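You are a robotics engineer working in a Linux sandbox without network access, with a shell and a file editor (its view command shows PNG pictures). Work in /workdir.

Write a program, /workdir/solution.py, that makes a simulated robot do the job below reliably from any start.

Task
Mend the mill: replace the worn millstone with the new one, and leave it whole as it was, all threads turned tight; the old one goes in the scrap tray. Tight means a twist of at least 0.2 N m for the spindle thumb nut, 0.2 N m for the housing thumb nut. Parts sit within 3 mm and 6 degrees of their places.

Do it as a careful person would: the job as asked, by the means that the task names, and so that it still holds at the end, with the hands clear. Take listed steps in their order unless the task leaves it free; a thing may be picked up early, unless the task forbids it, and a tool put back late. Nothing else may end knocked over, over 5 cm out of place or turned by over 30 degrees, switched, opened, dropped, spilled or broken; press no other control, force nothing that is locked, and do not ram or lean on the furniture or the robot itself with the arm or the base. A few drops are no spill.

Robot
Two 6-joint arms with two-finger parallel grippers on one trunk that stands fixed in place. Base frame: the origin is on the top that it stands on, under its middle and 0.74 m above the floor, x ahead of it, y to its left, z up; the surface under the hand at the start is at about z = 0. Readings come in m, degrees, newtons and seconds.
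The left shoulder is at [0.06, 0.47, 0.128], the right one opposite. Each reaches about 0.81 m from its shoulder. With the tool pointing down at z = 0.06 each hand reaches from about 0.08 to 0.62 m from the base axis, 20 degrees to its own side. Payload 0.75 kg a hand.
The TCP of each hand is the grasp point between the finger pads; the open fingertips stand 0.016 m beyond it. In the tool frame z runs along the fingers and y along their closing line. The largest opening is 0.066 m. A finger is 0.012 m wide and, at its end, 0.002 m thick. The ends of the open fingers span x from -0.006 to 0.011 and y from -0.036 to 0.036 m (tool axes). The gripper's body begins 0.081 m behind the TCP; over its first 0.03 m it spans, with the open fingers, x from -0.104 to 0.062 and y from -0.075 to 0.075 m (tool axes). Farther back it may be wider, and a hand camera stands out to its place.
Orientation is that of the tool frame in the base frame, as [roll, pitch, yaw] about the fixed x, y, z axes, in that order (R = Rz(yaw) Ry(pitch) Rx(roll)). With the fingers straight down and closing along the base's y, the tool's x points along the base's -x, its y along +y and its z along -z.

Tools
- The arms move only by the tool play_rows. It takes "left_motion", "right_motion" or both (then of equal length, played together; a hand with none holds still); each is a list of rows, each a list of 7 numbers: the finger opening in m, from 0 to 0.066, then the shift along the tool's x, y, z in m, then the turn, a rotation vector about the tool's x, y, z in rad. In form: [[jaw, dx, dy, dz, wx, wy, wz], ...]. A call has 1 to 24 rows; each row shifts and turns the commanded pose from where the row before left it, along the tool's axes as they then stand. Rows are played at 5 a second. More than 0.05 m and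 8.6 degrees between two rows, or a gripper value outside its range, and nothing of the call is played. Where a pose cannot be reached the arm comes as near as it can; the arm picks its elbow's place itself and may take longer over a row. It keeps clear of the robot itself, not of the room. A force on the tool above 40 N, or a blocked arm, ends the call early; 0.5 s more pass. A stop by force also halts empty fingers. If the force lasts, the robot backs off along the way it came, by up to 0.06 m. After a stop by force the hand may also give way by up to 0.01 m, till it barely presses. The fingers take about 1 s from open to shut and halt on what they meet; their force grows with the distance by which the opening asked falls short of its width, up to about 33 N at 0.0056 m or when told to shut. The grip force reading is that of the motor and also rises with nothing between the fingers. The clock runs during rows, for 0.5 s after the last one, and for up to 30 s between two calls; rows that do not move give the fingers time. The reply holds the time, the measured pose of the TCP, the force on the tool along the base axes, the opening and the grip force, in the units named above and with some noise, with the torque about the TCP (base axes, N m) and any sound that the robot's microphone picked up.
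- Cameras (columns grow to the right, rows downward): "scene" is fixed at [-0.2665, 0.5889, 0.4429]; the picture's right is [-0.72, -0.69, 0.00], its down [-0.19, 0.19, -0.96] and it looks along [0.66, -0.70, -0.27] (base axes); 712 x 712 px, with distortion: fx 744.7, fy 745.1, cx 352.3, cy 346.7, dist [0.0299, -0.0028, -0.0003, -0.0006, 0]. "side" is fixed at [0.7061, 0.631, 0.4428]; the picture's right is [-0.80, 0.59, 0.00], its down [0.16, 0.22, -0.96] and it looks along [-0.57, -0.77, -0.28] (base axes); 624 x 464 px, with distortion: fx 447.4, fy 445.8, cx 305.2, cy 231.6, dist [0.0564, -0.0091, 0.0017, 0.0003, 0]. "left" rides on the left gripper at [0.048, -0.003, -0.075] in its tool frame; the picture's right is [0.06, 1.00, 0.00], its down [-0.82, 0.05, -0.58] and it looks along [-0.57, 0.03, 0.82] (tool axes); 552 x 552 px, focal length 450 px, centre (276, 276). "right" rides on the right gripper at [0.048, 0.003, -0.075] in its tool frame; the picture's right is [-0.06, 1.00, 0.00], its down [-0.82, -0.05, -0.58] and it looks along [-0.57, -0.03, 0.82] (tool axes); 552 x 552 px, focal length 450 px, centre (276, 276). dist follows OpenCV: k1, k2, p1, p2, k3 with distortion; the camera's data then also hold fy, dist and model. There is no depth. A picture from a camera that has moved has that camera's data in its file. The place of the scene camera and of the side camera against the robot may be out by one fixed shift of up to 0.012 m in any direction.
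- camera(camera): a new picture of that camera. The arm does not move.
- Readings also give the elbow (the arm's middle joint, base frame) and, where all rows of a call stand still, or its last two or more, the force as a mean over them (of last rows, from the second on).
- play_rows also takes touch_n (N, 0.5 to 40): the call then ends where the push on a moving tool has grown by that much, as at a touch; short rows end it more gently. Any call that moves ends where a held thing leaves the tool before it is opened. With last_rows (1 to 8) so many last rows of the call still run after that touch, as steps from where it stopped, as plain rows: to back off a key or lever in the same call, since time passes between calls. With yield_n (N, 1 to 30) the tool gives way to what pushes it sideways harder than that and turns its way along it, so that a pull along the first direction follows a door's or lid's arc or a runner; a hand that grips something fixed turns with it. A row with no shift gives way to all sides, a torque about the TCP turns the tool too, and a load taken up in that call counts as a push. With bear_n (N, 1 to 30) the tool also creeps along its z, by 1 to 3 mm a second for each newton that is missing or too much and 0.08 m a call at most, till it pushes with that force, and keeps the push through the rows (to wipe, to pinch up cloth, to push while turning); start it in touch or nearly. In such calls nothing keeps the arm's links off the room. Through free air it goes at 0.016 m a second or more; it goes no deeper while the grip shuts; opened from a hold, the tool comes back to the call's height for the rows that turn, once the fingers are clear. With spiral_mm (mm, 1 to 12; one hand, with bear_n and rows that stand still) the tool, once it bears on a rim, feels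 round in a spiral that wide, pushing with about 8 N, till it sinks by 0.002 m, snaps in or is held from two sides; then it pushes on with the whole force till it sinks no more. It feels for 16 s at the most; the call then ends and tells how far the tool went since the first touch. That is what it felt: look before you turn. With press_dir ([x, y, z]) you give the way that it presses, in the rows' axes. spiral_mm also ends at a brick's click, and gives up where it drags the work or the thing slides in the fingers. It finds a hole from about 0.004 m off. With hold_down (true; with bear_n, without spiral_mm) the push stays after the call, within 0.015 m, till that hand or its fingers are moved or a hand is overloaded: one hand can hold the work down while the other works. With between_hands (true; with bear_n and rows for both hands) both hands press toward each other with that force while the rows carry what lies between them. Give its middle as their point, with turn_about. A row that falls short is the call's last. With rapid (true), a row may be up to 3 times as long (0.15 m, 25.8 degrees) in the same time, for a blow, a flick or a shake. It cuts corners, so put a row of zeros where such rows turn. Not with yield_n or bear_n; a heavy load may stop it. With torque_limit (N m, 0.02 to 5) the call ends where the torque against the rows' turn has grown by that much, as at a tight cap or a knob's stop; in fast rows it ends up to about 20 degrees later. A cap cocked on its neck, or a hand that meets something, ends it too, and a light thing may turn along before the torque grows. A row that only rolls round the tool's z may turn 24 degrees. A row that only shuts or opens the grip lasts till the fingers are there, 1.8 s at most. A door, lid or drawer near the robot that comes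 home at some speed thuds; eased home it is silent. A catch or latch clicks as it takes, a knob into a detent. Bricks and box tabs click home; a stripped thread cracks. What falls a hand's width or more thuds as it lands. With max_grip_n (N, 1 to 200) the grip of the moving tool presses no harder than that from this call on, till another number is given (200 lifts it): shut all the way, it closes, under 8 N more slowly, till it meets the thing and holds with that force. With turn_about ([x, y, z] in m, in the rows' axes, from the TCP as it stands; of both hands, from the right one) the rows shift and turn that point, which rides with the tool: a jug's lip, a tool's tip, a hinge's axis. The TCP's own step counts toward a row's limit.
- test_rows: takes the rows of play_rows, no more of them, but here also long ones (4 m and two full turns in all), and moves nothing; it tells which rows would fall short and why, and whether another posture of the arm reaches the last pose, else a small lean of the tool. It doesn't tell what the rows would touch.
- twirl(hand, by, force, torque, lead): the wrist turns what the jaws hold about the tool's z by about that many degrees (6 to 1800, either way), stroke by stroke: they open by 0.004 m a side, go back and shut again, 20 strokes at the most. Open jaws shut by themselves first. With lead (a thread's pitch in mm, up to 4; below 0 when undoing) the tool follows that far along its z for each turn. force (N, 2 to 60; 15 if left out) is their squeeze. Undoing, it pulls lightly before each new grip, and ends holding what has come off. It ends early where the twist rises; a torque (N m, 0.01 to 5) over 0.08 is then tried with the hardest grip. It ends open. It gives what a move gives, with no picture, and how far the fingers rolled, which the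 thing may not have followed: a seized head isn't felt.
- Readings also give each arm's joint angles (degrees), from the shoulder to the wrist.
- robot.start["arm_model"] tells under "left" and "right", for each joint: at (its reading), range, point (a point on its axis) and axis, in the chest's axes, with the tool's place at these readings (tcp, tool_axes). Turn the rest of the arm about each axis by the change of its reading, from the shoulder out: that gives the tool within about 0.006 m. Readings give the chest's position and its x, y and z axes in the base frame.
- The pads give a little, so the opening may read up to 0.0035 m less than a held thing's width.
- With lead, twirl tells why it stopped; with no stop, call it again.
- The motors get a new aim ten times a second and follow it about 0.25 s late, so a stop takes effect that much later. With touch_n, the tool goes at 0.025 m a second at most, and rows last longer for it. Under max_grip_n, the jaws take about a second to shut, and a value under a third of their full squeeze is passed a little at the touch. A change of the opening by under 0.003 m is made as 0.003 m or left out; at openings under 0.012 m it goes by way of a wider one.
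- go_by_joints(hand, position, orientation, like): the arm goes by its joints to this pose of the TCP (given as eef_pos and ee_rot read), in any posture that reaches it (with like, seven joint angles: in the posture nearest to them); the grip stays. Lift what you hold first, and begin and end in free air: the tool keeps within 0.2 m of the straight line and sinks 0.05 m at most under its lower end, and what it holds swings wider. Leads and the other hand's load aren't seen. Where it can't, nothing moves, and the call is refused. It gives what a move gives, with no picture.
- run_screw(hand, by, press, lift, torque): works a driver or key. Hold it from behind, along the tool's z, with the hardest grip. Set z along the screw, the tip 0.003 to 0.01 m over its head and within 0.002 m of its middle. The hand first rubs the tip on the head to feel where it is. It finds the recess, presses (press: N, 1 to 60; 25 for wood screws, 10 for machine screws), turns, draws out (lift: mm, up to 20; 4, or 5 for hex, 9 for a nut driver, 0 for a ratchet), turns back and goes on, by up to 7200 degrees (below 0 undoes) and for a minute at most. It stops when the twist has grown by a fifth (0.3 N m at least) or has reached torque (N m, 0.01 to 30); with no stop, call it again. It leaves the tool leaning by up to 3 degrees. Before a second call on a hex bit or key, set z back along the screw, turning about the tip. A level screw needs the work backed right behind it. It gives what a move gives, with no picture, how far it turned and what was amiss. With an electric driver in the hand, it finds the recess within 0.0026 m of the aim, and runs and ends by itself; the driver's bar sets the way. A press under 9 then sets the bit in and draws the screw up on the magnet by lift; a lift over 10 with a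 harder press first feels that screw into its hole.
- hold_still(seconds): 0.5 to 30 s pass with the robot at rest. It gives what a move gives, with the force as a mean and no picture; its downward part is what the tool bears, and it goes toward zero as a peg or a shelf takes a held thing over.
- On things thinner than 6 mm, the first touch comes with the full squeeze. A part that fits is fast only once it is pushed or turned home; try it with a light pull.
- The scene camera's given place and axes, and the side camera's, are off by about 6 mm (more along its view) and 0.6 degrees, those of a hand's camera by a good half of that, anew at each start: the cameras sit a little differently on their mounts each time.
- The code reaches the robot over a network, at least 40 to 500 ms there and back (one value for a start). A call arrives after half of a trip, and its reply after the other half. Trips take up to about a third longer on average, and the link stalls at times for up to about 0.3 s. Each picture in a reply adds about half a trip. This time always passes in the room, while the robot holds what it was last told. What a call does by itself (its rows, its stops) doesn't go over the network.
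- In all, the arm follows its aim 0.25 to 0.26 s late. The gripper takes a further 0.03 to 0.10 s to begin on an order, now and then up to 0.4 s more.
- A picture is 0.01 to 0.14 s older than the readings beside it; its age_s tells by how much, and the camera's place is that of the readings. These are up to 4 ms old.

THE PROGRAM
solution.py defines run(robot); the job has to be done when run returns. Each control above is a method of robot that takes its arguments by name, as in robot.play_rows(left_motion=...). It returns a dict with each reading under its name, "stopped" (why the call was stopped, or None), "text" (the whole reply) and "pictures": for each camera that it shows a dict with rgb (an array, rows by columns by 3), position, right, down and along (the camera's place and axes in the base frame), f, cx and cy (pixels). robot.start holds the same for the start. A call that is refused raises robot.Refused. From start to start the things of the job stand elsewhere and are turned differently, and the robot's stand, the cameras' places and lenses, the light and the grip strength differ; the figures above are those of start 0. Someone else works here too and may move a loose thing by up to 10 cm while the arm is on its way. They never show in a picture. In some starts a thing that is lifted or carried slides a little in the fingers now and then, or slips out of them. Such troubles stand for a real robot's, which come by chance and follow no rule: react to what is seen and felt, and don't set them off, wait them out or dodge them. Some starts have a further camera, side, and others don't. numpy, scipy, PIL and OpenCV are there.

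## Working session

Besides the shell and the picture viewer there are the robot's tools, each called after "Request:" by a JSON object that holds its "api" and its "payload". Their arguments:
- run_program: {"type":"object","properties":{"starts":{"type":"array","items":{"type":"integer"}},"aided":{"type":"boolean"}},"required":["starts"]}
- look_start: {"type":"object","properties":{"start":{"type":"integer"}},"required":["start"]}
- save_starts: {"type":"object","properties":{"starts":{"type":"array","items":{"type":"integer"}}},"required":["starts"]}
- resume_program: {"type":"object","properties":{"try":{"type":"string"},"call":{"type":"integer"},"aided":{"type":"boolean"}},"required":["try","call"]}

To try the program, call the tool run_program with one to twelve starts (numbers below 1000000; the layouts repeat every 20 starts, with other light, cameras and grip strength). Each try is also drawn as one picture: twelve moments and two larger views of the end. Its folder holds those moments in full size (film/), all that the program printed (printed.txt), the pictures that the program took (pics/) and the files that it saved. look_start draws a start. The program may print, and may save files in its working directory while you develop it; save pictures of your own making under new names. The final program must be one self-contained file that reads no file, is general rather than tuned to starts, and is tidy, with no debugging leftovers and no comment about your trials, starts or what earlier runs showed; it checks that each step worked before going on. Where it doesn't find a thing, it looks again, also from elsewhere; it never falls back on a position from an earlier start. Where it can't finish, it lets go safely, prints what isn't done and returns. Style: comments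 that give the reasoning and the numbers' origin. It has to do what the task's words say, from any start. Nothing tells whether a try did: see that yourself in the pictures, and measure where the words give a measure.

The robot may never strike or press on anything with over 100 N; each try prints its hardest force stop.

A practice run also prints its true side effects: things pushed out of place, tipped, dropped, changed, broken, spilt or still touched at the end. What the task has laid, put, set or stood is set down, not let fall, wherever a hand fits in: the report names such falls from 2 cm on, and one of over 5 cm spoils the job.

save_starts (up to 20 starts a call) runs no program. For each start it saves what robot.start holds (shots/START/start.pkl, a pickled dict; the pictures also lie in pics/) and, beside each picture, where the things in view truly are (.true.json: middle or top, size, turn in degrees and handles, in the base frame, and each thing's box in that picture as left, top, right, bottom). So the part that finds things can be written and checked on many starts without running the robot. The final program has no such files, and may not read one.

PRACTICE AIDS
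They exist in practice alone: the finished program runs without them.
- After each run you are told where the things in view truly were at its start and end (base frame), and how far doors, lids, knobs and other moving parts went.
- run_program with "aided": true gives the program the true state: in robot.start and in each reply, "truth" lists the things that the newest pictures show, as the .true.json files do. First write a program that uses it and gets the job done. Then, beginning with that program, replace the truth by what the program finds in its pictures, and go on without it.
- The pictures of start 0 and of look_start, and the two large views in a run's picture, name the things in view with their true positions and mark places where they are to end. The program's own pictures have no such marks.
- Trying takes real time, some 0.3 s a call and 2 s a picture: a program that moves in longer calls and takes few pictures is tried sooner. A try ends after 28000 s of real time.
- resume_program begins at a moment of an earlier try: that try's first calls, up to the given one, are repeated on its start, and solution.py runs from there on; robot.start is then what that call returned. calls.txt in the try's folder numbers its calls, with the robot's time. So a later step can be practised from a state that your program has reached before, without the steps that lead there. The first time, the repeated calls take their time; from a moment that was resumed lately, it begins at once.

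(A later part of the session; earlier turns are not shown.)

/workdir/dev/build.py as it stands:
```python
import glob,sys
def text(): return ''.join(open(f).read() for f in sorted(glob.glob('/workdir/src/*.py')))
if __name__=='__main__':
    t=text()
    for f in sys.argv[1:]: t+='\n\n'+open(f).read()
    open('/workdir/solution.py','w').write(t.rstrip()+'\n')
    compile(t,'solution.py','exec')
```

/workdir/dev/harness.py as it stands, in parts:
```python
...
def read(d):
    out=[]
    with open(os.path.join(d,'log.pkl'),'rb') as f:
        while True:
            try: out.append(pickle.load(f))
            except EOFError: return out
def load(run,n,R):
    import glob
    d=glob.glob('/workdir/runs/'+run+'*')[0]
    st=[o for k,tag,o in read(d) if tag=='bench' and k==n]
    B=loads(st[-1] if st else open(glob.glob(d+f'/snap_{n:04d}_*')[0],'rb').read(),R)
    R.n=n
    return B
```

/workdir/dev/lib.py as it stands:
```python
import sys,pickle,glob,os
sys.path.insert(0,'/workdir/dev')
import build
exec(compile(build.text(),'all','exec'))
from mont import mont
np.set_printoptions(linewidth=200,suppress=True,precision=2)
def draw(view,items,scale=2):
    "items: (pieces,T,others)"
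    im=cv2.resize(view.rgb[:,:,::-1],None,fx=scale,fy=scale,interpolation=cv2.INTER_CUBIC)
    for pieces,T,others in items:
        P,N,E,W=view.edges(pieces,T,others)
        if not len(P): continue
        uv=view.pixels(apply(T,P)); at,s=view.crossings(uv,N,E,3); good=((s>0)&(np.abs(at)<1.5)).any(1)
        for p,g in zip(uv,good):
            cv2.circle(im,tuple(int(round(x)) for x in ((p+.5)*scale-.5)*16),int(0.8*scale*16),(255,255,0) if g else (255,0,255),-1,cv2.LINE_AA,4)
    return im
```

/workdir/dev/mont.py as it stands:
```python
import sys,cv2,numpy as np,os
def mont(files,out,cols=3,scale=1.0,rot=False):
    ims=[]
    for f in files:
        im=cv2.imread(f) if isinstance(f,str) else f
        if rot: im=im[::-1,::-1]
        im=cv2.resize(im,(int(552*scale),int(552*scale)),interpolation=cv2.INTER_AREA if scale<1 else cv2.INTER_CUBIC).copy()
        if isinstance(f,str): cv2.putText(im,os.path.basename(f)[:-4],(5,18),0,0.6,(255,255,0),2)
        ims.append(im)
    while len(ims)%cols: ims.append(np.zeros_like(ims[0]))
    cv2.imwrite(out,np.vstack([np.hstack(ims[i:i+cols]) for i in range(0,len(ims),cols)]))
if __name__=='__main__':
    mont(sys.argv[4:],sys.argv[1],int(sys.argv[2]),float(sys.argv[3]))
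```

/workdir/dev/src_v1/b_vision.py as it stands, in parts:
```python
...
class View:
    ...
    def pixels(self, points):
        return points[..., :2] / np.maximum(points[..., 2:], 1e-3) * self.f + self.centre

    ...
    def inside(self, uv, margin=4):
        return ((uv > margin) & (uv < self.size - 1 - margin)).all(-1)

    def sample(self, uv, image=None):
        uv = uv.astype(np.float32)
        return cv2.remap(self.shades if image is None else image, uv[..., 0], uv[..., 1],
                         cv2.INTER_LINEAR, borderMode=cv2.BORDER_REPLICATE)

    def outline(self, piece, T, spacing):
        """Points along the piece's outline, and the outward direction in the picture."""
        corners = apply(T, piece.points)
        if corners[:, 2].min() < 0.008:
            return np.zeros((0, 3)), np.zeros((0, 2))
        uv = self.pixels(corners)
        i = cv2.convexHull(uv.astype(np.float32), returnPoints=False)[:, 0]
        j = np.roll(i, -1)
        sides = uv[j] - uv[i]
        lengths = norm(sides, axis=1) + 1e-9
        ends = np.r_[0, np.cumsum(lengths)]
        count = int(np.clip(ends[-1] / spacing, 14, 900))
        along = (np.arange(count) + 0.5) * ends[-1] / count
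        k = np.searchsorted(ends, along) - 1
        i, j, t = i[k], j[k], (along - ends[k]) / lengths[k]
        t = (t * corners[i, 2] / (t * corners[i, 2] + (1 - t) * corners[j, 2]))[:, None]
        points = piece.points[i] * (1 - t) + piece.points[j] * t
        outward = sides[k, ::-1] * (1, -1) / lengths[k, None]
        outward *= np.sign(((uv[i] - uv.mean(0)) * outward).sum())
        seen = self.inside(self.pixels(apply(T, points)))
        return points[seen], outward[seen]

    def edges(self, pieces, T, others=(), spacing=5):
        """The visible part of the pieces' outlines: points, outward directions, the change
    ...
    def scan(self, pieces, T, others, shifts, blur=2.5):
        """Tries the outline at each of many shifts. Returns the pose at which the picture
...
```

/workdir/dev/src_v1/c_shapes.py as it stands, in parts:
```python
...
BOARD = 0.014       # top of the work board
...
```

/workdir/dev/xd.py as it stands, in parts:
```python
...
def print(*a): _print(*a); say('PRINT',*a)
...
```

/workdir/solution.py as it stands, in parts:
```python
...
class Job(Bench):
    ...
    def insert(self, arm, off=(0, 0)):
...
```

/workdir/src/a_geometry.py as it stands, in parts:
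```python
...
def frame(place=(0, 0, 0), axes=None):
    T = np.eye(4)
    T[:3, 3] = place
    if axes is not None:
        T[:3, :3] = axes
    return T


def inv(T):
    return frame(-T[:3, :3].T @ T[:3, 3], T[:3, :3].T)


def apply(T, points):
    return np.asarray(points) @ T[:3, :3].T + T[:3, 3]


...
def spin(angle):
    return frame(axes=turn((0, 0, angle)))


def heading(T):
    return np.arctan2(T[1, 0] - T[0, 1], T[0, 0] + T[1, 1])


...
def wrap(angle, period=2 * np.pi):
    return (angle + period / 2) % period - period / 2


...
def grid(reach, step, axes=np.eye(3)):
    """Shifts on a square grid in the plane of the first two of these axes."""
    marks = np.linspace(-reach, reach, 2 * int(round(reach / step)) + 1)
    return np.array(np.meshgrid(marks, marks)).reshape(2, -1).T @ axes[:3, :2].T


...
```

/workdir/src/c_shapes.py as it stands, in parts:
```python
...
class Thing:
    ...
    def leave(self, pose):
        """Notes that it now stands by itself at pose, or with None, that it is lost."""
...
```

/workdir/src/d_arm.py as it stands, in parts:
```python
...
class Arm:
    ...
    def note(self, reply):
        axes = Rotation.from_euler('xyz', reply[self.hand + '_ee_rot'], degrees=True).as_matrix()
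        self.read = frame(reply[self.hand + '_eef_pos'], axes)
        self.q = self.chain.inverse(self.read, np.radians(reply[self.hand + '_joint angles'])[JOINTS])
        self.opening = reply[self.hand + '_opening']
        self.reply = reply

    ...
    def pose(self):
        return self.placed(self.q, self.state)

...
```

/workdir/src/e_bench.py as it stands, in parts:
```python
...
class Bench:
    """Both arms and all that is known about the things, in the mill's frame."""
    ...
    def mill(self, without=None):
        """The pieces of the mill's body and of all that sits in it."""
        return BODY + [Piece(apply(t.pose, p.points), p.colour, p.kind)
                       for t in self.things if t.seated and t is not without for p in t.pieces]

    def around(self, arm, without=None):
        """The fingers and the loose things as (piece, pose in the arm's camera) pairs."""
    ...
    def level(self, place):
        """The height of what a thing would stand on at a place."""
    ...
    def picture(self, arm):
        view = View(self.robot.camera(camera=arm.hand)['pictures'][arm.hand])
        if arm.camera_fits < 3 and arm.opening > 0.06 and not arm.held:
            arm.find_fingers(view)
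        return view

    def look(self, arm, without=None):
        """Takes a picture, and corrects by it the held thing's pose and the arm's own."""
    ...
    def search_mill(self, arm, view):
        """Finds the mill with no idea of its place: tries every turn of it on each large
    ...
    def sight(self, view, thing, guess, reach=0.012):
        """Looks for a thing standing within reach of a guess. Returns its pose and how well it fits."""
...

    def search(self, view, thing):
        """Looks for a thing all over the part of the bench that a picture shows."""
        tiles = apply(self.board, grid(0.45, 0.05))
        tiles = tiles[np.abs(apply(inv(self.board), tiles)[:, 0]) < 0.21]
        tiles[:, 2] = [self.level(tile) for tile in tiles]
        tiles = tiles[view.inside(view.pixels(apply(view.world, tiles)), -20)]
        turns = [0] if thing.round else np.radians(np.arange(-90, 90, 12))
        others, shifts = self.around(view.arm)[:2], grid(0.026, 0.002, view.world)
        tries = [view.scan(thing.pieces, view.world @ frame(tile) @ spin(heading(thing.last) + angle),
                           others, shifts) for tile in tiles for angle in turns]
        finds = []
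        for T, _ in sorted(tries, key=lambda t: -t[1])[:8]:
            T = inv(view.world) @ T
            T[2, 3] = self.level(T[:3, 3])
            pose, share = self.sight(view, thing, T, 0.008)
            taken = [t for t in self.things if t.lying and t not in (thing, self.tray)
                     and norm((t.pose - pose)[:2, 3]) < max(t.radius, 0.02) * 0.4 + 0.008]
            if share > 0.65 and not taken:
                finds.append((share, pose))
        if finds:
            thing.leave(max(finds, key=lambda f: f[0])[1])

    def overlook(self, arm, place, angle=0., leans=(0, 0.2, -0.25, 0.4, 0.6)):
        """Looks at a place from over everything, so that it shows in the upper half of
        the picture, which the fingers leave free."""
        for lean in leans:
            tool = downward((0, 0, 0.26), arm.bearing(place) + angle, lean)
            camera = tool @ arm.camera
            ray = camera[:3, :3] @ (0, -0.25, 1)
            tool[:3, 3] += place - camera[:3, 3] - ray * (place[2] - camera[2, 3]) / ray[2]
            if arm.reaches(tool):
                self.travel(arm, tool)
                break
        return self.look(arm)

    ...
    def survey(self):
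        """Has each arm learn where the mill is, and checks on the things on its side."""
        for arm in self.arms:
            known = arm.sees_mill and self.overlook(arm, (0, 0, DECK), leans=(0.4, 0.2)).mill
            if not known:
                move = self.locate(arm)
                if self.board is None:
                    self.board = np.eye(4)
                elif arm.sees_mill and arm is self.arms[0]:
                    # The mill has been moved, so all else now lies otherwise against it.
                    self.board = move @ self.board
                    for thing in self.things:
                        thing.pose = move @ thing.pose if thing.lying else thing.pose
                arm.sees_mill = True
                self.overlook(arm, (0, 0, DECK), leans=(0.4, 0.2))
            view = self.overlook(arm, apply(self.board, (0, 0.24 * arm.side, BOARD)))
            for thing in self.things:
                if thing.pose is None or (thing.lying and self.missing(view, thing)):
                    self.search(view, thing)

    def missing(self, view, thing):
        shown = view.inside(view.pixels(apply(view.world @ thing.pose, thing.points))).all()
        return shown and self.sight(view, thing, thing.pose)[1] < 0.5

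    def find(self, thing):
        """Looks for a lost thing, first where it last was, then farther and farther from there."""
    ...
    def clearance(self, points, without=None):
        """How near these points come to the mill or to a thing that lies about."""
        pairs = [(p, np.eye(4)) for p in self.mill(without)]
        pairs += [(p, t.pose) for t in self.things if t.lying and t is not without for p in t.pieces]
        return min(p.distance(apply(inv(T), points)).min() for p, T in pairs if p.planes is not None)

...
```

```bash
cd /workdir/dev; cat > t15.py <<'E'
from lib import *
import time
for st in (0,2,9,15):
    L=pickle.load(open(f'/workdir/runs/003_start{st}/log.pkl','rb')); S=L[0][4]
    class R:
        start=S
        def camera(camera): return R.pic
    B=Bench(R); B.board=np.eye(4)
    for a in B.arms:
        first=True
        for i,(k,hh,p,Rm,r) in enumerate(L):
            if k!='pic' or hh!=a.hand: continue
            a.note(L[i-1][4]); R.pic=r; t=time.time()
            if first: first=B.search_mill(a,B.picture(a)) is None
            v=B.look(a); res=[]
            for th in (B.new,B.tray,B.spindle_nut,B.nuts[0]):
                was=th.seated; th.leave(None); t=time.time(); B.search(v,th)
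                res.append((th.name[:7],None if th.pose is None else np.round(np.r_[th.pose[:3,3]*1e3,np.degrees(heading(th.pose))]).tolist(),round(time.time()-t,1)))
                th.leave(None)
                if was: th.pose,th.seated=th.seat,True
            print(st,a.hand,a.pose[:3,3],v.mill,res)
E
timeout 570 python3 t15.py
```

```text
0 left [-0.05  0.09  0.31] True [('new sto', None, 0.5), ('scrap t', None, 8.4), ('spindle', None, 0.4), ('left ho', [2.0, 75.0, 99.0, 1.0], 0.3)]
0 left [-0.04  0.07  0.28] True [('new sto', None, 0.5), ('scrap t', None, 9.1), ('spindle', None, 0.4), ('left ho', [1.0, 75.0, 99.0, -0.0], 0.4)]
0 left [-0.04  0.07  0.27] True [('new sto', None, 0.5), ('scrap t', None, 8.4), ('spindle', None, 0.4), ('left ho', [0.0, 75.0, 99.0, 0.0], 0.4)]
0 left [-0.04  0.07  0.27] True [('new sto', [-135.0, 126.0, 14.0, -0.0], 0.3), ('scrap t', [15.0, 12.0, 99.0, -20.0], 4.7), ('spindle', None, 0.3), ('left ho', None, 0.3)]
0 left [-0.04  0.07  0.27] True [('new sto', None, 0.5), ('scrap t', None, 8.1), ('spindle', None, 0.4), ('left ho', [0.0, 75.0, 99.0, 0.0], 0.4)]
0 left [-0.03  0.07  0.27] True [('new sto', None, 0.5), ('scrap t', None, 9.0), ('spindle', None, 0.4), ('left ho', [1.0, 75.0, 99.0, -0.0], 0.3)]
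0 left [-0.04  0.07  0.28] True [('new sto', None, 0.4), ('scrap t', None, 5.9), ('spindle', None, 0.3), ('left ho', [2.0, 76.0, 99.0, -0.0], 0.3)]
0 left [-0.04  0.07  0.28] True [('new sto', None, 0.4), ('scrap t', None, 6.3), ('spindle', None, 0.3), ('left ho', [2.0, 77.0, 99.0, -0.0], 0.3)]
0 left [-0.04  0.07  0.28] True [('new sto', None, 0.3), ('scrap t', None, 5.8), ('spindle', None, 0.2), ('left ho', [2.0, 76.0, 99.0, 0.0], 0.3)]
0 left [0.   0.09 0.27] True [('new sto', None, 0.5), ('scrap t', [214.0, 134.0, 0.0, -0.0], 8.3), ('spindle', None, 0.3), ('left ho', [0.0, 75.0, 99.0, 0.0], 0.4)]
0 left [-0.03  0.06  0.27] True [('new sto', None, 0.5), ('scrap t', None, 9.3), ('spindle', None, 0.4), ('left ho', [1.0, 76.0, 99.0, 0.0], 0.3)]
0 left [-0.08  0.04  0.27] True [('new sto', None, 0.5), ('scrap t', [70.0, -231.0, 14.0, -0.0], 8.9), ('spindle', None, 0.4), ('left ho', [2.0, 76.0, 99.0, 0.0], 0.4)]
0 left [-0.03  0.06  0.27] True [('new sto', None, 0.5), ('scrap t', None, 9.0), ('spindle', None, 0.4), ('left ho', [1.0, 76.0, 99.0, 0.0], 0.4)]
0 left [-0.03  0.07  0.27] True [('new sto', None, 0.5), ('scrap t', None, 8.2), ('spindle', None, 0.4), ('left ho', [2.0, 76.0, 99.0, 0.0], 0.4)]
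0 left [-0.04  0.07  0.28] True [('new sto', None, 0.5), ('scrap t', None, 9.1), ('spindle', None, 0.4), ('left ho', [1.0, 75.0, 99.0, 0.0], 0.4)]
0 left [-0.02  0.04  0.27] True [('new sto', None, 0.4), ('scrap t', None, 7.1), ('spindle', None, 0.3), ('left ho', None, 0.3)]
0 left [-0.09  0.15  0.27] True [('new sto', None, 0.4), ('scrap t', None, 9.5), ('spindle', None, 0.4), ('left ho', [3.0, 73.0, 99.0, 0.0], 0.4)]
0 left [-0.1   0.16  0.18] True [('new sto', [-136.0, 126.0, 15.0, -0.0], 0.5), ('scrap t', None, 9.2), ('spindle', None, 0.3), ('left ho', [5.0, 71.0, 99.0, 0.0], 0.3)]
0 left [-0.11  0.18  0.1 ] True [('new sto', [-135.0, 127.0, 14.0, 0.0], 0.3), ('scrap t', None, 4.9), ('spindle', None, 0.3), ('left ho', None, 0.3)]
0 left [-0.1   0.16  0.18] True [('new sto', [-135.0, 126.0, 15.0, -0.0], 0.5), ('scrap t', None, 8.6), ('spindle', None, 0.4), ('left ho', None, 0.3)]
0 left [-0.15  0.24  0.12] True [('new sto', None, 0.4), ('scrap t', None, 11.2), ('spindle', None, 0.4), ('left ho', [13.0, 59.0, 100.0, 0.0], 0.4)]
0 right [-0.07 -0.16  0.31] True [('new sto', None, 0.5), ('scrap t', [69.0, -231.0, 14.0, -0.0], 9.4), ('spindle', None, 0.5), ('left ho', None, 0.5)]
0 right [-0.06 -0.13  0.27] True [('new sto', None, 0.5), ('scrap t', None, 10.1), ('spindle', None, 0.5), ('left ho', None, 0.4)]
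0 right [-0.06 -0.13  0.27] True [('new sto', None, 0.4), ('scrap t', None, 6.2), ('spindle', None, 0.3), ('left ho', None, 0.3)]
0 right [-0.06 -0.13  0.27] True [('new sto', None, 0.4), ('scrap t', [5.0, -46.0, 99.0, -90.0], 5.9), ('spindle', None, 0.3), ('left ho', None, 0.3)]
0 right [-0.06 -0.13  0.27] True [('new sto', None, 0.4), ('scrap t', [77.0, -229.0, 14.0, 180.0], 5.7), ('spindle', None, 0.3), ('left ho', None, 0.3)]
0 right [-0.06 -0.13  0.27] True [('new sto', None, 0.5), ('scrap t', None, 9.7), ('spindle', None, 0.4), ('left ho', None, 0.4)]
0 right [-0.06 -0.13  0.27] True [('new sto', None, 0.5), ('scrap t', None, 8.1), ('spindle', None, 0.4), ('left ho', None, 0.4)]
0 right [-0.06 -0.13  0.27] True [('new sto', None, 0.4), ('scrap t', [11.0, -47.0, 99.0, 90.0], 4.2), ('spindle', None, 0.2), ('left ho', None, 0.2)]
0 right [-0.06 -0.13  0.27] True [('new sto', None, 0.5), ('scrap t', None, 8.0), ('spindle', None, 0.4), ('left ho', None, 0.4)]
0 right [-0.1  -0.11  0.27] True [('new sto', None, 0.5), ('scrap t', None, 10.2), ('spindle', None, 0.4), ('left ho', None, 0.5)]
0 right [-0.06 -0.13  0.26] True [('new sto', None, 0.6), ('scrap t', [70.0, -232.0, 14.0, -0.0], 9.7), ('spindle', None, 0.4), ('left ho', None, 0.4)]
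0 right [-0.02 -0.15  0.27] True [('new sto', None, 0.5), ('scrap t', [225.0, -182.0, 0.0, -90.0], 9.1), ('spindle', None, 0.4), ('left ho', None, 0.4)]
0 right [-0.06 -0.13  0.26] True [('new sto', None, 0.6), ('scrap t', [70.0, -231.0, 14.0, 180.0], 10.0), ('spindle', None, 0.4), ('left ho', None, 0.4)]
0 right [-0.06 -0.13  0.27] True [('new sto', None, 0.5), ('scrap t', None, 10.0), ('spindle', None, 0.4), ('left ho', None, 0.4)]
0 right [-0.06 -0.13  0.27] True [('new sto', None, 0.5), ('scrap t', [70.0, -232.0, 14.0, 180.0], 8.4), ('spindle', None, 0.4), ('left ho', None, 0.4)]
0 right [-0.05 -0.1   0.26] True [('new sto', None, 0.4), ('scrap t', [227.0, -44.0, 0.0, 90.0], 7.6), ('spindle', None, 0.4), ('left ho', None, 0.4)]
0 right [-0.1  -0.22  0.27] True [('new sto', None, 0.5), ('scrap t', None, 10.3), ('spindle', None, 0.4), ('left ho', None, 0.5)]
0 right [-0.08 -0.17  0.17] True [('new sto', None, 0.4), ('scrap t', None, 8.2), ('spindle', None, 0.3), ('left ho', None, 0.3)]
0 right [-0.08 -0.18  0.1 ] True [('new sto', None, 0.2), ('scrap t', None, 4.3), ('spindle', None, 0.2), ('left ho', None, 0.2)]
0 right [-0.08 -0.17  0.17] True [('new sto', None, 0.5), ('scrap t', None, 8.4), ('spindle', None, 0.3), ('left ho', None, 0.3)]
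0 right [-0.12 -0.26  0.11] True [('new sto', None, 0.4), ('scrap t', [81.0, -224.0, 14.0, 86.0], 10.7), ('spindle', None, 0.4), ('left ho', None, 0.4)]
2 left [-0.06  0.13  0.31] True [('new sto', None, 0.4), ('scrap t', None, 8.3), ('spindle', None, 0.4), ('left ho', [2.0, 74.0, 99.0, 0.0], 0.3)]
2 left [-0.05  0.1   0.27] True [('new sto', None, 0.5), ('scrap t', None, 8.6), ('spindle', None, 0.3), ('left ho', [2.0, 74.0, 99.0, -0.0], 0.3)]
2 left [-0.05  0.1   0.27] True [('new sto', None, 0.5), ('scrap t', None, 8.6), ('spindle', None, 0.4), ('left ho', [1.0, 74.0, 99.0, -0.0], 0.4)]
2 left [-0.05  0.1   0.27] True [('new sto', None, 0.3), ('scrap t', None, 4.5), ('spindle', None, 0.2), ('left ho', [0.0, 75.0, 99.0, 0.0], 0.3)]
2 left [-0.05  0.1   0.27] True [('new sto', None, 0.4), ('scrap t', None, 8.3), ('spindle', None, 0.4), ('left ho', [1.0, 74.0, 99.0, -0.0], 0.4)]
2 left [-0.05  0.1   0.27] True [('new sto', None, 0.5), ('scrap t', [216.0, 134.0, 0.0, 0.0], 8.6), ('spindle', None, 0.3), ('left ho', [2.0, 74.0, 99.0, -0.0], 0.3)]
2 left [-0.05  0.1   0.27] True [('new sto', None, 0.4), ('scrap t', None, 5.1), ('spindle', None, 0.3), ('left ho', [2.0, 75.0, 99.0, -0.0], 0.3)]
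2 left [-0.05  0.1   0.27] True [('new sto', [-64.0, 285.0, 14.0, -0.0], 0.4), ('scrap t', None, 5.6), ('spindle', None, 0.3), ('left ho', [2.0, 76.0, 99.0, -0.0], 0.3)]
2 left [-0.05  0.1   0.27] True [('new sto', None, 0.4), ('scrap t', None, 4.9), ('spindle', None, 0.3), ('left ho', [2.0, 75.0, 99.0, -0.0], 0.2)]
2 left [-0.01  0.12  0.27] True [('new sto', None, 0.4), ('scrap t', None, 7.1), ('spindle', None, 0.3), ('left ho', [1.0, 74.0, 99.0, -0.0], 0.3)]
2 left [-0.05  0.1   0.27] True [('new sto', None, 0.4), ('scrap t', [216.0, 130.0, 0.0, -0.0], 7.8), ('spindle', None, 0.3), ('left ho', [2.0, 74.0, 99.0, -0.0], 0.3)]
2 left [-0.09  0.08  0.27] True [('new sto', None, 0.4), ('scrap t', None, 8.0), ('spindle', None, 0.4), ('left ho', [3.0, 75.0, 99.0, -0.0], 0.3)]
2 left [-0.05  0.1   0.26] True [('new sto', None, 0.4), ('scrap t', None, 8.1), ('spindle', None, 0.3), ('left ho', [2.0, 74.0, 99.0, -0.0], 0.3)]
2 left [-0.05  0.1   0.27] True [('new sto', None, 0.4), ('scrap t', None, 7.1), ('spindle', None, 0.3), ('left ho', [3.0, 75.0, 99.0, -0.0], 0.3)]
```

```bash
cd /workdir; python3 - <<'E'
p='/workdir/src/e_bench.py'; s=open(p).read()
a=s.index("    def search(self, view, thing):"); b=s.index("    def overlook(")
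s=s[:a]+'''    def search(self, view, thing):
        """Looks for a thing all over the part of the bench that a picture shows."""
        tiles = apply(self.board, [tile for tile in grid(0.45, 0.05) if abs(tile[0]) < 0.21])
        tiles[:, 2] = [self.level(tile) for tile in tiles]
        tiles = tiles[view.inside(view.pixels(apply(view.world, tiles)), -20)]
        if thing is self.tray:
            tiles = [tile for tile in tiles if view.red(view.world @ frame(tile), 0.035) > 0.3]
        turns = [0] if thing.round else np.radians(np.arange(-90, 90, 12))
        others, shifts = self.around(view.arm)[:2], grid(0.026, 0.002, view.world)
        tries = [view.scan(thing.pieces, view.world @ frame(tile) @ spin(heading(thing.last) + angle),
                           others, shifts) for tile in tiles for angle in turns]
        finds = []
        for T, _ in sorted(tries, key=lambda t: -t[1])[:8]:
            T = inv(view.world) @ T
            T[2, 3] = self.level(T[:3, 3])
            pose, share = self.sight(view, thing, T, 0.008)
            if share > 0.65 and self.plausible(view, thing, pose):
                finds.append((share, pose))
        if finds:
            thing.leave(max(finds, key=lambda f: f[0])[1])

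    def plausible(self, view, thing, pose):
        """A find has to be mostly in view, and must not lie within something else."""
        T = view.world @ pose
        others = self.around(view.arm, thing) + [(p, view.world) for p in self.mill(thing)]
        shown, whole = (len(view.edges(thing.pieces, T, o)[0]) for o in (others, ()))
        if shown < 0.5 * whole or view.inside(view.pixels(apply(T, thing.points))).mean() < 0.7:
            return False
        if thing is self.tray:
            return view.red(T, 0.043) > 0.35
        core = (thing.points + thing.points.mean(0)) / 2
        return self.clearance(apply(pose, core), thing) > -0.002

'''+s[b:]
a=s.index("            view = self.overlook(arm, apply(self.board, (0, 0.24"); b=s.index("    def missing(")
s=s[:a]+'''            for x, y in ((-0.08, 0.19), (0.06, 0.28)):
                view = self.overlook(arm, apply(self.board, (x, y * arm.side, BOARD)))
                for thing in self.things:
                    if thing.pose is None or (thing.lying and self.missing(view, thing)):
                        self.search(view, thing)
        for thing in self.things:
            self.find(thing)

'''+s[b:]
open(p,'w').write(s)
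p='/workdir/src/b_vision.py'; s=open(p).read()
s=s.replace("""    def outline(self, piece""","""    def red(self, T, reach):
        \"\"\"The share of red in a level square around a pose; even dark wood stays under 0.6.\"\"\"
        uv = self.pixels(apply(T, grid(reach, reach / 5)))
        return ((self.sample(uv[None])[0, :, 1] > 0.7) & self.inside(uv)).mean()

    def outline(self, piece""")
open(p,'w').write(s)
E
cd dev; cat > t15.py <<'E'
from lib import *
import time
for st in map(int,sys.argv[1:]):
    L=pickle.load(open(f'/workdir/runs/003_start{st}/log.pkl','rb')); S=L[0][4]
    class R:
        start=S
        def camera(camera): return R.pic
    B=Bench(R); B.board=np.eye(4)
    for a in B.arms:
        first=True; res={'new':[],'scr':[]}
        for i,(k,hh,p,Rm,r) in enumerate(L):
            if k!='pic' or hh!=a.hand: continue
            a.note(L[i-1][4]); R.pic=r
            if first: first=B.search_mill(a,B.picture(a)) is None
            v=B.look(a)
            for th in (B.new,B.tray):
                B.search(v,th)
                if th.pose is not None: res[th.name[:3]].append(tuple(int(x) for x in np.round(np.r_[th.pose[:2,3]*1e3,np.degrees(wrap(heading(th.pose),np.pi))])))
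                th.leave(None)
            T=v.world@frame((0.07,-0.23,0.014)); uv=v.pixels(apply(T,grid(0.04,0.01)))
            if v.inside(uv).all(): res.setdefault('red',[]).append(tuple(np.round(np.percentile(v.sample(uv[None])[0,:,1],[30,70]),2).tolist()))
        print(st,a.hand,res,flush=True)
E
(time timeout 570 python3 t15.py 0 9 > /tmp/a.txt & timeout 570 python3 t15.py 2 15 > /tmp/b.txt; wait); cat /tmp/a.txt /tmp/b.txt
```

```text
0 left {'new': [(-135, 126, 0), (-136, 126, 0), (-135, 127, 0), (-135, 126, 0)], 'scr': [(70, -231, 0)], 'red': [(0.1, 0.14), (0.08, 0.14), (0.14, 0.26), (0.14, 0.26), (0.12, 0.14), (0.11, 0.13), (0.12, 0.14), (0.15, 1.01), (0.12, 0.14), (0.14, 0.15), (0.06, 0.14), (0.11, 0.12), (0.16, 0.17), (0.16, 0.2), (-0.27, -0.22)]}
0 right {'new': [], 'scr': [(70, -230, 0), (77, -229, 0)], 'red': [(0.81, 0.97), (0.84, 0.98), (0.78, 0.96)]}
9 left {'new': [(-66, 151, 0), (-66, 151, 0), (-66, 151, 1), (-66, 151, 1), (-67, 152, 2)], 'scr': [(70, -231, 0)], 'red': [(0.0, 0.02), (0.0, 0.02), (0.01, 0.03), (0.01, 0.03), (0.0, 0.02), (0.0, 0.01), (0.0, 0.02), (0.75, 0.89), (0.0, 0.02), (0.03, 0.04), (0.0, 0.01), (0.0, 0.01), (0.03, 0.05), (0.02, 0.08), (-0.41, -0.34)]}
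9 right {'new': [(-65, 150, 2), (-65, 151, 2), (-65, 152, 2), (-66, 151, 2), (-66, 151, 2), (-66, 151, 2), (-66, 152, 1), (-66, 151, 1), (-65, 151, 0), (-65, 150, 0), (-65, 151, 1), (-65, 150, 1)], 'scr': [(69, -232, 0), (77, -230, 0)], 'red': [(0.24, 0.82), (0.74, 0.82), (0.24, 0.81)]}
2 left {'new': [(-64, 285, 0)], 'scr': [], 'red': [(0.07, 0.08), (0.08, 0.09), (0.07, 0.25), (0.07, 0.26), (0.08, 0.09), (0.07, 0.07), (0.08, 0.09), (0.1, 0.95), (0.08, 0.09), (0.09, 0.1), (0.07, 0.08), (0.08, 0.09), (0.1, 0.18), (0.1, 0.15), (-0.32, -0.29)]}
2 right {'new': [(-65, 288, 0), (-65, 288, 0), (-65, 286, 0), (-65, 288, 0), (-64, 286, -1), (-65, 285, 0)], 'scr': [(70, -230, 0)], 'red': [(0.91, 0.95)]}
15 left {'new': [(-117, 248, 2)], 'scr': [], 'red': [(0.0, 0.01), (0.05, 0.07), (0.06, 0.24), (0.06, 0.22), (0.04, 0.07), (0.06, 0.07), (0.07, 0.07), (0.08, 0.85), (0.07, 0.07), (0.07, 0.07), (0.02, 0.05), (0.05, 0.07), (0.09, 0.17), (0.07, 0.14), (-0.33, -0.29)]}
15 right {'new': [], 'scr': [(70, -230, 0)], 'red': [(0.81, 0.85)]}
real	1m53.813s
user	1m52.473s
sys	0m1.005s
```

```bash
cd /workdir; python3 - <<'E'
p='/workdir/src/b_vision.py'; s=open(p).read()
a=s.index("    def red("); b=s.index("    def outline(")
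s=s[:a]+'''    def red(self, T, reach):
        """The share of red in a square around a pose. Its two colour ratios differ by
        about 0.7, those of light and dark wood by under 0.2."""
        uv = self.pixels(apply(T, grid(reach, reach / 5)))
        return ((self.sample(uv[None])[0] @ (0, 1, -1) > 0.4) & self.inside(uv)).mean()

'''+s[b:]
open(p,'w').write(s)
E
cd dev; (timeout 300 python3 t15.py 9 | cut -c1-330 | sed 's/.red.*//' & timeout 300 python3 mock.py 0 2 | cut -c1-300; wait); cd ..; python3 dev/build.py dev/xd.py; python3 -m pyflakes solution.py 2>/dev/null | head; cd dev; cat > fake.py <<'E'
"Runs the built solution with its logging hooks for a few calls on replies from a log, to catch plain bugs."
import sys,os,pickle,numpy as np
sys.path.insert(0,'/workdir/dev'); import harness
os.makedirs('/tmp/fake',exist_ok=True); os.chdir('/tmp/fake')
g={'__name__':'sol'}; exec(compile(open('/workdir/solution.py').read(),'/workdir/solution.py','exec'),g)
L=harness.read(g['glob_one'](sys.argv[1])); n=int(sys.argv[2])
last=[o[1] for k,t,o in L if t=='play_rows' and k<=n][-1]; pic=[o[1] for k,t,o in L if t=='camera' and k<=n][-1]
class F:
    start=last if g['RESUME'] else L[0][2]; Refused=RuntimeError; n=0
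    def play_rows(s,**k):
        s.n+=1
        if s.n>14: raise SystemExit
        return last
    def camera(s,camera): return {**pic,'pictures':{camera:list(pic['pictures'].values())[0]}}
try: g['run'](F())
except SystemExit: pass
print(open('log.txt').read()[:2500])
E
timeout 250 python3 fake.py 005 2
```

```text
9 left {'new': [(-66, 151, 0), (-66, 151, 0), (-66, 151, 1), (-66, 151, 1), (-67, 152, 2)], 'scr': [(70, -231, 0)], 
9 right {'new': [(-65, 150, 2), (-65, 151, 2), (-65, 152, 2), (-66, 151, 2), (-66, 151, 2), (-66, 151, 2), (-66, 152, 1), (-66, 151, 1), (-65, 151, 0), (-65, 150, 0), (-65, 151, 1), (-65, 150, 1)], 'scr': [(69, -232, 0), (77, -230, 0)], 
   close 0.0 left [-0.03  0.39  0.03] None
   close 0.0 right [ 0.13 -0.39  0.03] None
   close -1.7 left [-0.05  0.32  0.03] None
The mill is mended.
0 394 763 26 ['worn stone', 'scrap tray'] {'left housing nut': 6.02, 'right housing nut': 6.02, 'spindle nut': 6.02} funnel@0.10,0.38 left hous@-0.03,0.39 right hou@0.13,-0.39 housing@-0.00,0.19/-90 spindle n@-0.05,0.32 [worn stone r 0 0.3]
   close 0.0 left [0.13 0.39 0.03] None
   close -1.7 right [ 0.07 -0.35  0.03] None
The mill is mended.
2 391 760 23 ['worn stone', 'scrap tray'] {'left housing nut': 6.02, 'right housing nut': 6.02, 'spindle nut': 6.02} [funnel r -25 0] funnel@-0.04,-0.38 left hous@0.13,0.39 right hou@0.13,-0.39 housing@-0.09,-0.21/0 spindle n@0.07,-0.35 [new stone l 0 0.15]
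[0 0s r0] STEP 0 survey []
[1 3s r0] go l [240. 200. 330.] err [-0.3  0.  -0.  -0.1 -0.2 -0.3] F [3.9, -6.8, 5.2] 0.066   
[2 3s r3] search_mill True 1 [318.3  64.5  -0.2] [0.78 0.78 0.78 0.78 0.78 0.77]
[3 3s r3] go l [-63. 114. 260.] err [-11.6  27.6  68.6  20.5  13.    0.3] F [3.9, -6.8, 5.2] 0.066   
[4 3s r3] look l True 0.78 350 [ 0.2  0.   0.   0.  -0.  -0. ]
[5 3s r3] go l [-122.  253.  260.] err [  47.  -111.3   68.6    0.4    1.9   -3.2] F [3.9, -6.8, 5.2] 0.066   
[6 3s r3] look l True 0.77 345 [ 0.1  0.  -0.   0.  -0.   0. ]
[6 3s r4] search new stone [-135.1  125.6   14.     0.3    0. ] [([0.179, 0.191, 0.024], -160.0, 0)]
[6 3s r4] Traceback (most recent call last):
  File "/workdir/solution.py", line 1404, in run
    _run(R)
    ~~~~^^^
  File "/workdir/solution.py", line 1316, in run
    while steps and job.attempt(*steps[0][1:]):
                    ~~~~~~~~~~~^^^^^^^^^^^^^^^
  File "/workdir/solution.py", line 1380, in attempt
    say('STEP',STEP[0],step.__name__,[t.name for t in things]); return _attempt(B,step,*things)
                                                                       ~~~~~~~~^^^^^^^^^^^^^^^^
  File "/workdir/solution.py", line 1293, in attempt
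    step(*things)
    ~~~~^^^^^^^^^
  File "/workdir/solution.py", line 868, in survey
    self.search(view, thing)
    ~~~~~~~~~~~^^^^^^^^^^^^^
  File "/workdir/solution.py", line 1371, in search
    say('search',t.name,None if t.pose is None else np.round(np.r_[t.pose[:3,3]*1e3,np.degrees(heading(t.pose)),np.degrees(tilt(t.pose))],1),tr(TN[t.name]))
                                                                                                                                             ~~^^^^^^^^^^^^
  File "/workdir/solution.py", line 1332, in tr
    def tr(key): return [(t['centre'],t['yaw'],t['tilt']) for t in RB[0].truth or [] if key and key in t['name']] or ''
                          ~^^^^^^^^^^
KeyError: 'centre'


Traceback (most recent call last):
  File "/workdir/solution.py", line 1404, in run
    _run(R)
    ~~~~^^^
  File "/workdir/solution.py", line 1316, in run
    while steps and job.attempt(*steps[0][1:]):
                    ~~~~~~~~~~~^^^^^^^^^^^^^^^
  File "/workdir/solution.py", line 1380, in attempt
    say('STEP',STEP[0],step.__name__,[t.name for t in things]); return _attempt(B,step,*things)
                                                                       ~~~~~~~~^^^^^^^^^^^^^^^^
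  File "/workdir/solution.py", line 1293, in attempt
    step(*things)
    ~~~~^^^^^^^^^
  File "/workdir/solution.py", line 868, in survey
    self.search(view, thing)
    ~~~~~~~~~~~^^^^^^^^^^^^^
  File "/workdir/solution.py", line 1371, in search
    say('search',t.name,None if t.pose is None else np.round(np.r_[t.pose[:3,3]*1e3,np.degrees(heading(t.pose)),np.degrees(tilt(t.pose))],1),tr(TN[t.name]))
                                                                                                                                             ~~^^^^^^^^^^^^
  File "/workdir/solution.py", line 1332, in tr
    def tr(key): return [(t['centre'],t['yaw'],t['tilt']) for t in RB[0].truth or [] if key and key in t['name']] or ''
                          ~^^^^^^^^^^
KeyError: 'centre'
```

```bash
cd /workdir; sed -i "s/if key and key in t\['name'\]\] or ''/if key and key in t['name'] and 'centre' in t] or ''/; s/\[(t\['centre'\],t\['yaw'\],t\['tilt'\])/[(t['centre'],t.get('yaw'),t.get('tilt'))/" dev/xd.py; python3 dev/build.py dev/xd.py; cd dev; timeout 250 python3 fake.py 005 2 | cut -c1-200 | tail -12
```

```text
[15 3s r7] go l [ -1. 376. 329.] err [ -74.  -234.9    0.    -0.4    2.   -49.1] F [3.9, -6.8, 5.2] 0.066   
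[16 3s r7] go r [ -94. -115.  260.] err [ 17.5 256.8  69.8   0.7   2.1  21.8] F [-2.2, -0.2, -1.8] 0.066   
[17 3s r7] look r True 0.76 341 [ 0. -0. -0.  0.  0. -0.]
[17 3s r7] search scrap tray None [([0.385, -0.165, 0.028], -90.0, 0)]
[18 3s r7] go l [ -1. 376. 329.] err [ -74.  -234.9    0.    -0.4    2.   -49.1] F [3.9, -6.8, 5.2] 0.066   
[19 3s r7] go r [  10. -153.  260.] err [-86.1 295.   69.8  10.5   7.9  11.8] F [-2.2, -0.2, -1.8] 0.066   
[20 3s r7] look r True 0.76 341 [ 0. -0. -0.  0.  0. -0.]
[20 3s r7] search scrap tray None [([0.385, -0.165, 0.028], -90.0, 0)]
[21 3s r7] go l [ -1. 376. 329.] err [ -74.  -234.9    0.    -0.4    2.   -49.1] F [3.9, -6.8, 5.2] 0.066   
[22 3s r7] go r [-37.  67. 260.] err [-39.6  74.9  69.8   0.4   2.2   3.6] F [-2.2, -0.2, -1.8] 0.066   
[23 3s r8] look r True 0.76 342 [ 0. -0. -0.  0.  0. -0.]
[23 3s r8] sea
```

Request:
{"api": "run_program", "payload": {"starts": [20,22,29,35], "aided": true}}

```text
start 20: the program ran to its end; ended at 4 s after 12 calls; force stops 0; side effects: none; picture: runs/010_start20/film.png
truly, at the start (base frame, m): new millstone middle [0.179, 0.191, 0.024], turned -160.0 degrees; stone housing middle [0.315, 0.065, 0.13], turned -90.0 degrees; mill funnel middle [0.315, 0.065, 0.185], turned -90.0 degrees; spindle thumb nut middle [0.315, 0.065, 0.132], turned -90.0 degrees; housing thumb nut middle [0.315, 0.141, 0.115], turned -90.0 degrees; housing thumb nut middle [0.315, -0.011, 0.115], turned -90.0 degrees; scrap tray top [0.385, -0.165, 0.018], turned -90.0 degrees; flour mill base middle [0.304, 0.065, 0.075], turned -90.0 degrees; mill work board middle [0.325, 0.065, 0.007], turned -90.0 degrees; scrap tray middle [0.385, -0.165, 0.028], turned -90.0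 degrees
truly, at the end (base frame, m): new millstone middle [0.179, 0.191, 0.024], turned -160.0 degrees; stone housing middle [0.315, 0.065, 0.13], turned -90.0 degrees; mill funnel middle [0.315, 0.065, 0.185], turned -90.0 degrees; spindle thumb nut middle [0.315, 0.065, 0.132], turned -90.0 degrees; housing thumb nut middle [0.315, 0.141, 0.115], turned -90.0 degrees; housing thumb nut middle [0.315, -0.011, 0.115], turned -90.0 degrees; scrap tray top [0.385, -0.165, 0.018], turned -90.0 degrees; flour mill base middle [0.304, 0.065, 0.075], turned -90.0 degrees; mill work board middle [0.325, 0.065, 0.007], turned -90.0 degrees; scrap tray middle [0.385, -0.165, 0.028], turned -90.0 degrees
Trouble: 0.0661 is not a number from 0 to 0.066.
Trouble: 0.0661 is not a number from 0 to 0.066.
Trouble: 0.0661 is not a number from 0 to 0.066.
Trouble: 0.0661 is not a number from 0 to 0.066.
Trouble: 0.0661 is not a number from 0 to 0.066.
Trouble: 0.0661 is not a number from 0 to 0.066.
Trouble: 0.0661 is not a number from 0 to 0.066.
Trouble: 0.0661 is not a number from 0 to 0.066.
Trouble: 0.0661 is not a number from 0 to 0.066.
Trouble: 0.0661 is not a number from 0 to 0.066.
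Trouble: 0.0661 is not a number from 0 to 0.066.
Trouble: 0.0661 is not a number from 0 to 0.066.
Not done: find the mill; take off the funnel; take off the left housing nut; take off the right housing nut; take off the housing; take off the spindle nut; put the worn stone in the scrap tray; put on the new stone; put on the spindle nut; put on the housing; put on the right housing nut; put on the left housing nut; put on the funnel; take the hands clear

start 22: the program ran to its end; ended at 819 s after 430 calls; force stops 0; side effects: none; picture: runs/010_start22/film.png
truly, at the start (base frame, m): new millstone middle [0.25, 0.251, 0.024], turned 134.0 degrees; stone housing middle [0.315, -0.035, 0.13], turned -90.0 degrees; mill funnel middle [0.315, -0.035, 0.185], turned -90.0 degrees; spindle thumb nut middle [0.315, -0.035, 0.132], turned -90.0 degrees; housing thumb nut middle [0.315, 0.041, 0.115], turned -90.0 degrees; housing thumb nut middle [0.315, -0.111, 0.115], turned -90.0 degrees; scrap tray top [0.385, -0.265, 0.018], turned -90.0 degrees; scrap tray middle [0.385, -0.265, 0.028], turned -90.0 degrees
truly, at the end (base frame, m): new millstone middle [0.314, -0.036, 0.113], turned 120.0 degrees; stone housing middle [0.224, -0.254, 0.045], turned -90.0 degrees; mill funnel middle [0.283, -0.414, 0.05], turned -111.0 degrees; spindle thumb nut middle [0.315, -0.035, 0.132], turned -123.0 degrees; housing thumb nut middle [0.444, 0.354, 0.024], turned -62.0 degrees; housing thumb nut middle [0.444, -0.423, 0.024], turned -159.0 degrees; worn millstone middle [0.385, -0.263, 0.028], turned -116.0 degrees; scrap tray top [0.385, -0.265, 0.018], turned -90.0 degrees; scrap tray middle [0.385, -0.265, 0.028], turned -90.0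 degrees; flour mill base middle [0.303, -0.035, 0.075], turned -90.0 degrees
Trouble: the mill is not where it was.
Trouble: the mill is not where it was.
Trouble: the mill is not where it was.
Trouble: the mill is not where it was.
Trouble: the mill is not where it was.
Trouble: the mill is not where it was.
Not done: put on the housing; put on the right housing nut; put on the left housing nut; put on the funnel

start 29: the program ran to its end; ended at 853 s after 407 calls; force stops 0; side effects: none; picture: runs/010_start29/film.png
truly, at the start (base frame, m): new millstone middle [0.249, 0.216, 0.024], turned 149.0 degrees; stone housing middle [0.315, 0.065, 0.13], turned -90.0 degrees; mill funnel middle [0.315, 0.065, 0.185], turned -90.0 degrees; spindle thumb nut middle [0.315, 0.065, 0.132], turned -90.0 degrees; housing thumb nut middle [0.315, 0.141, 0.115], turned -90.0 degrees; housing thumb nut middle [0.315, -0.011, 0.115], turned -90.0 degrees; scrap tray top [0.385, -0.165, 0.018], turned -90.0 degrees; flour mill base middle [0.304, 0.065, 0.075], turned -90.0 degrees; mill work board middle [0.325, 0.065, 0.007], turned -90.0 degrees; scrap tray middle [0.385, -0.165, 0.028], turned -90.0 degrees
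truly, at the end (base frame, m): new millstone middle [0.315, 0.064, 0.113], turned -165.0 degrees; stone housing middle [0.305, 0.255, 0.045], turned 180.0 degrees; mill funnel middle [0.415, 0.444, 0.05], turned -31.0 degrees; spindle thumb nut middle [0.315, 0.065, 0.132], turned -127.0 degrees; housing thumb nut middle [0.283, 0.455, 0.024], turned -62.0 degrees; housing thumb nut middle [0.447, -0.324, 0.024], turned -148.0 degrees; worn millstone middle [0.386, -0.164, 0.028], turned -111.0 degrees; scrap tray top [0.386, -0.165, 0.018], turned -90.0 degrees; scrap tray middle [0.386, -0.165, 0.028], turned -90.0 degrees; flour mill base middle [0.304, 0.065, 0.075], turned -90.0 degrees; mill work board middle [0.325, 0.065, 0.007], turned -90.0 degrees
Trouble: the fingers met something at the funnel.
Trouble: the spindle nut is not where it was.
Trouble: the mill is not where it was.
Trouble: the mill cannot be found.
Trouble: the mill cannot be found.
Trouble: the mill cannot be found.
Trouble: the mill cannot be found.
Trouble: the mill cannot be found.
Not done: put on the housing; put on the right housing nut; put on the left housing nut; put on the funnel

start 35: the program ran to its end; ended at 979 s after 434 calls; force stops 0; side effects: none; picture: runs/010_start35/film.png
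truly, at the start (base frame, m): new millstone middle [0.198, 0.212, 0.024], turned -23.0 degrees; stone housing middle [0.315, -0.035, 0.13], turned -90.0 degrees; mill funnel middle [0.315, -0.035, 0.185], turned -90.0 degrees; spindle thumb nut middle [0.315, -0.035, 0.132], turned -90.0 degrees; housing thumb nut middle [0.315, 0.041, 0.115], turned -90.0 degrees; housing thumb nut middle [0.315, -0.111, 0.115], turned -90.0 degrees; worn millstone middle [0.315, -0.035, 0.113], turned -90.0 degrees; scrap tray top [0.385, -0.265, 0.018], turned -90.0 degrees; scrap tray middle [0.385, -0.265, 0.028], turned -90.0 degrees
truly, at the end (base frame, m): new millstone middle [0.315, -0.036, 0.113], turned -24.0 degrees; stone housing middle [0.224, -0.246, 0.045], turned -91.0 degrees; mill funnel middle [0.274, -0.414, 0.05], turned -107.0 degrees; spindle thumb nut middle [0.315, -0.035, 0.132], turned -125.0 degrees; housing thumb nut middle [0.446, 0.354, 0.024], turned -62.0 degrees; housing thumb nut middle [0.445, -0.426, 0.024], turned -159.0 degrees; worn millstone middle [0.386, -0.262, 0.028], turned -117.0 degrees; scrap tray top [0.385, -0.265, 0.018], turned -90.0 degrees; scrap tray middle [0.385, -0.265, 0.028], turned -90.0 degrees; flour mill base middle [0.303, -0.035, 0.075], turned -90.0 degrees
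Trouble: the mill is not where it was.
Trouble: the mill is not where it was.
Trouble: the mill is not where it was.
Trouble: the mill is not where it was.
Trouble: the mill is not where it was.
Trouble: the mill is not where it was.
Not done: put on the housing; put on the right housing nut; put on the left housing nut; put on the funnel
```

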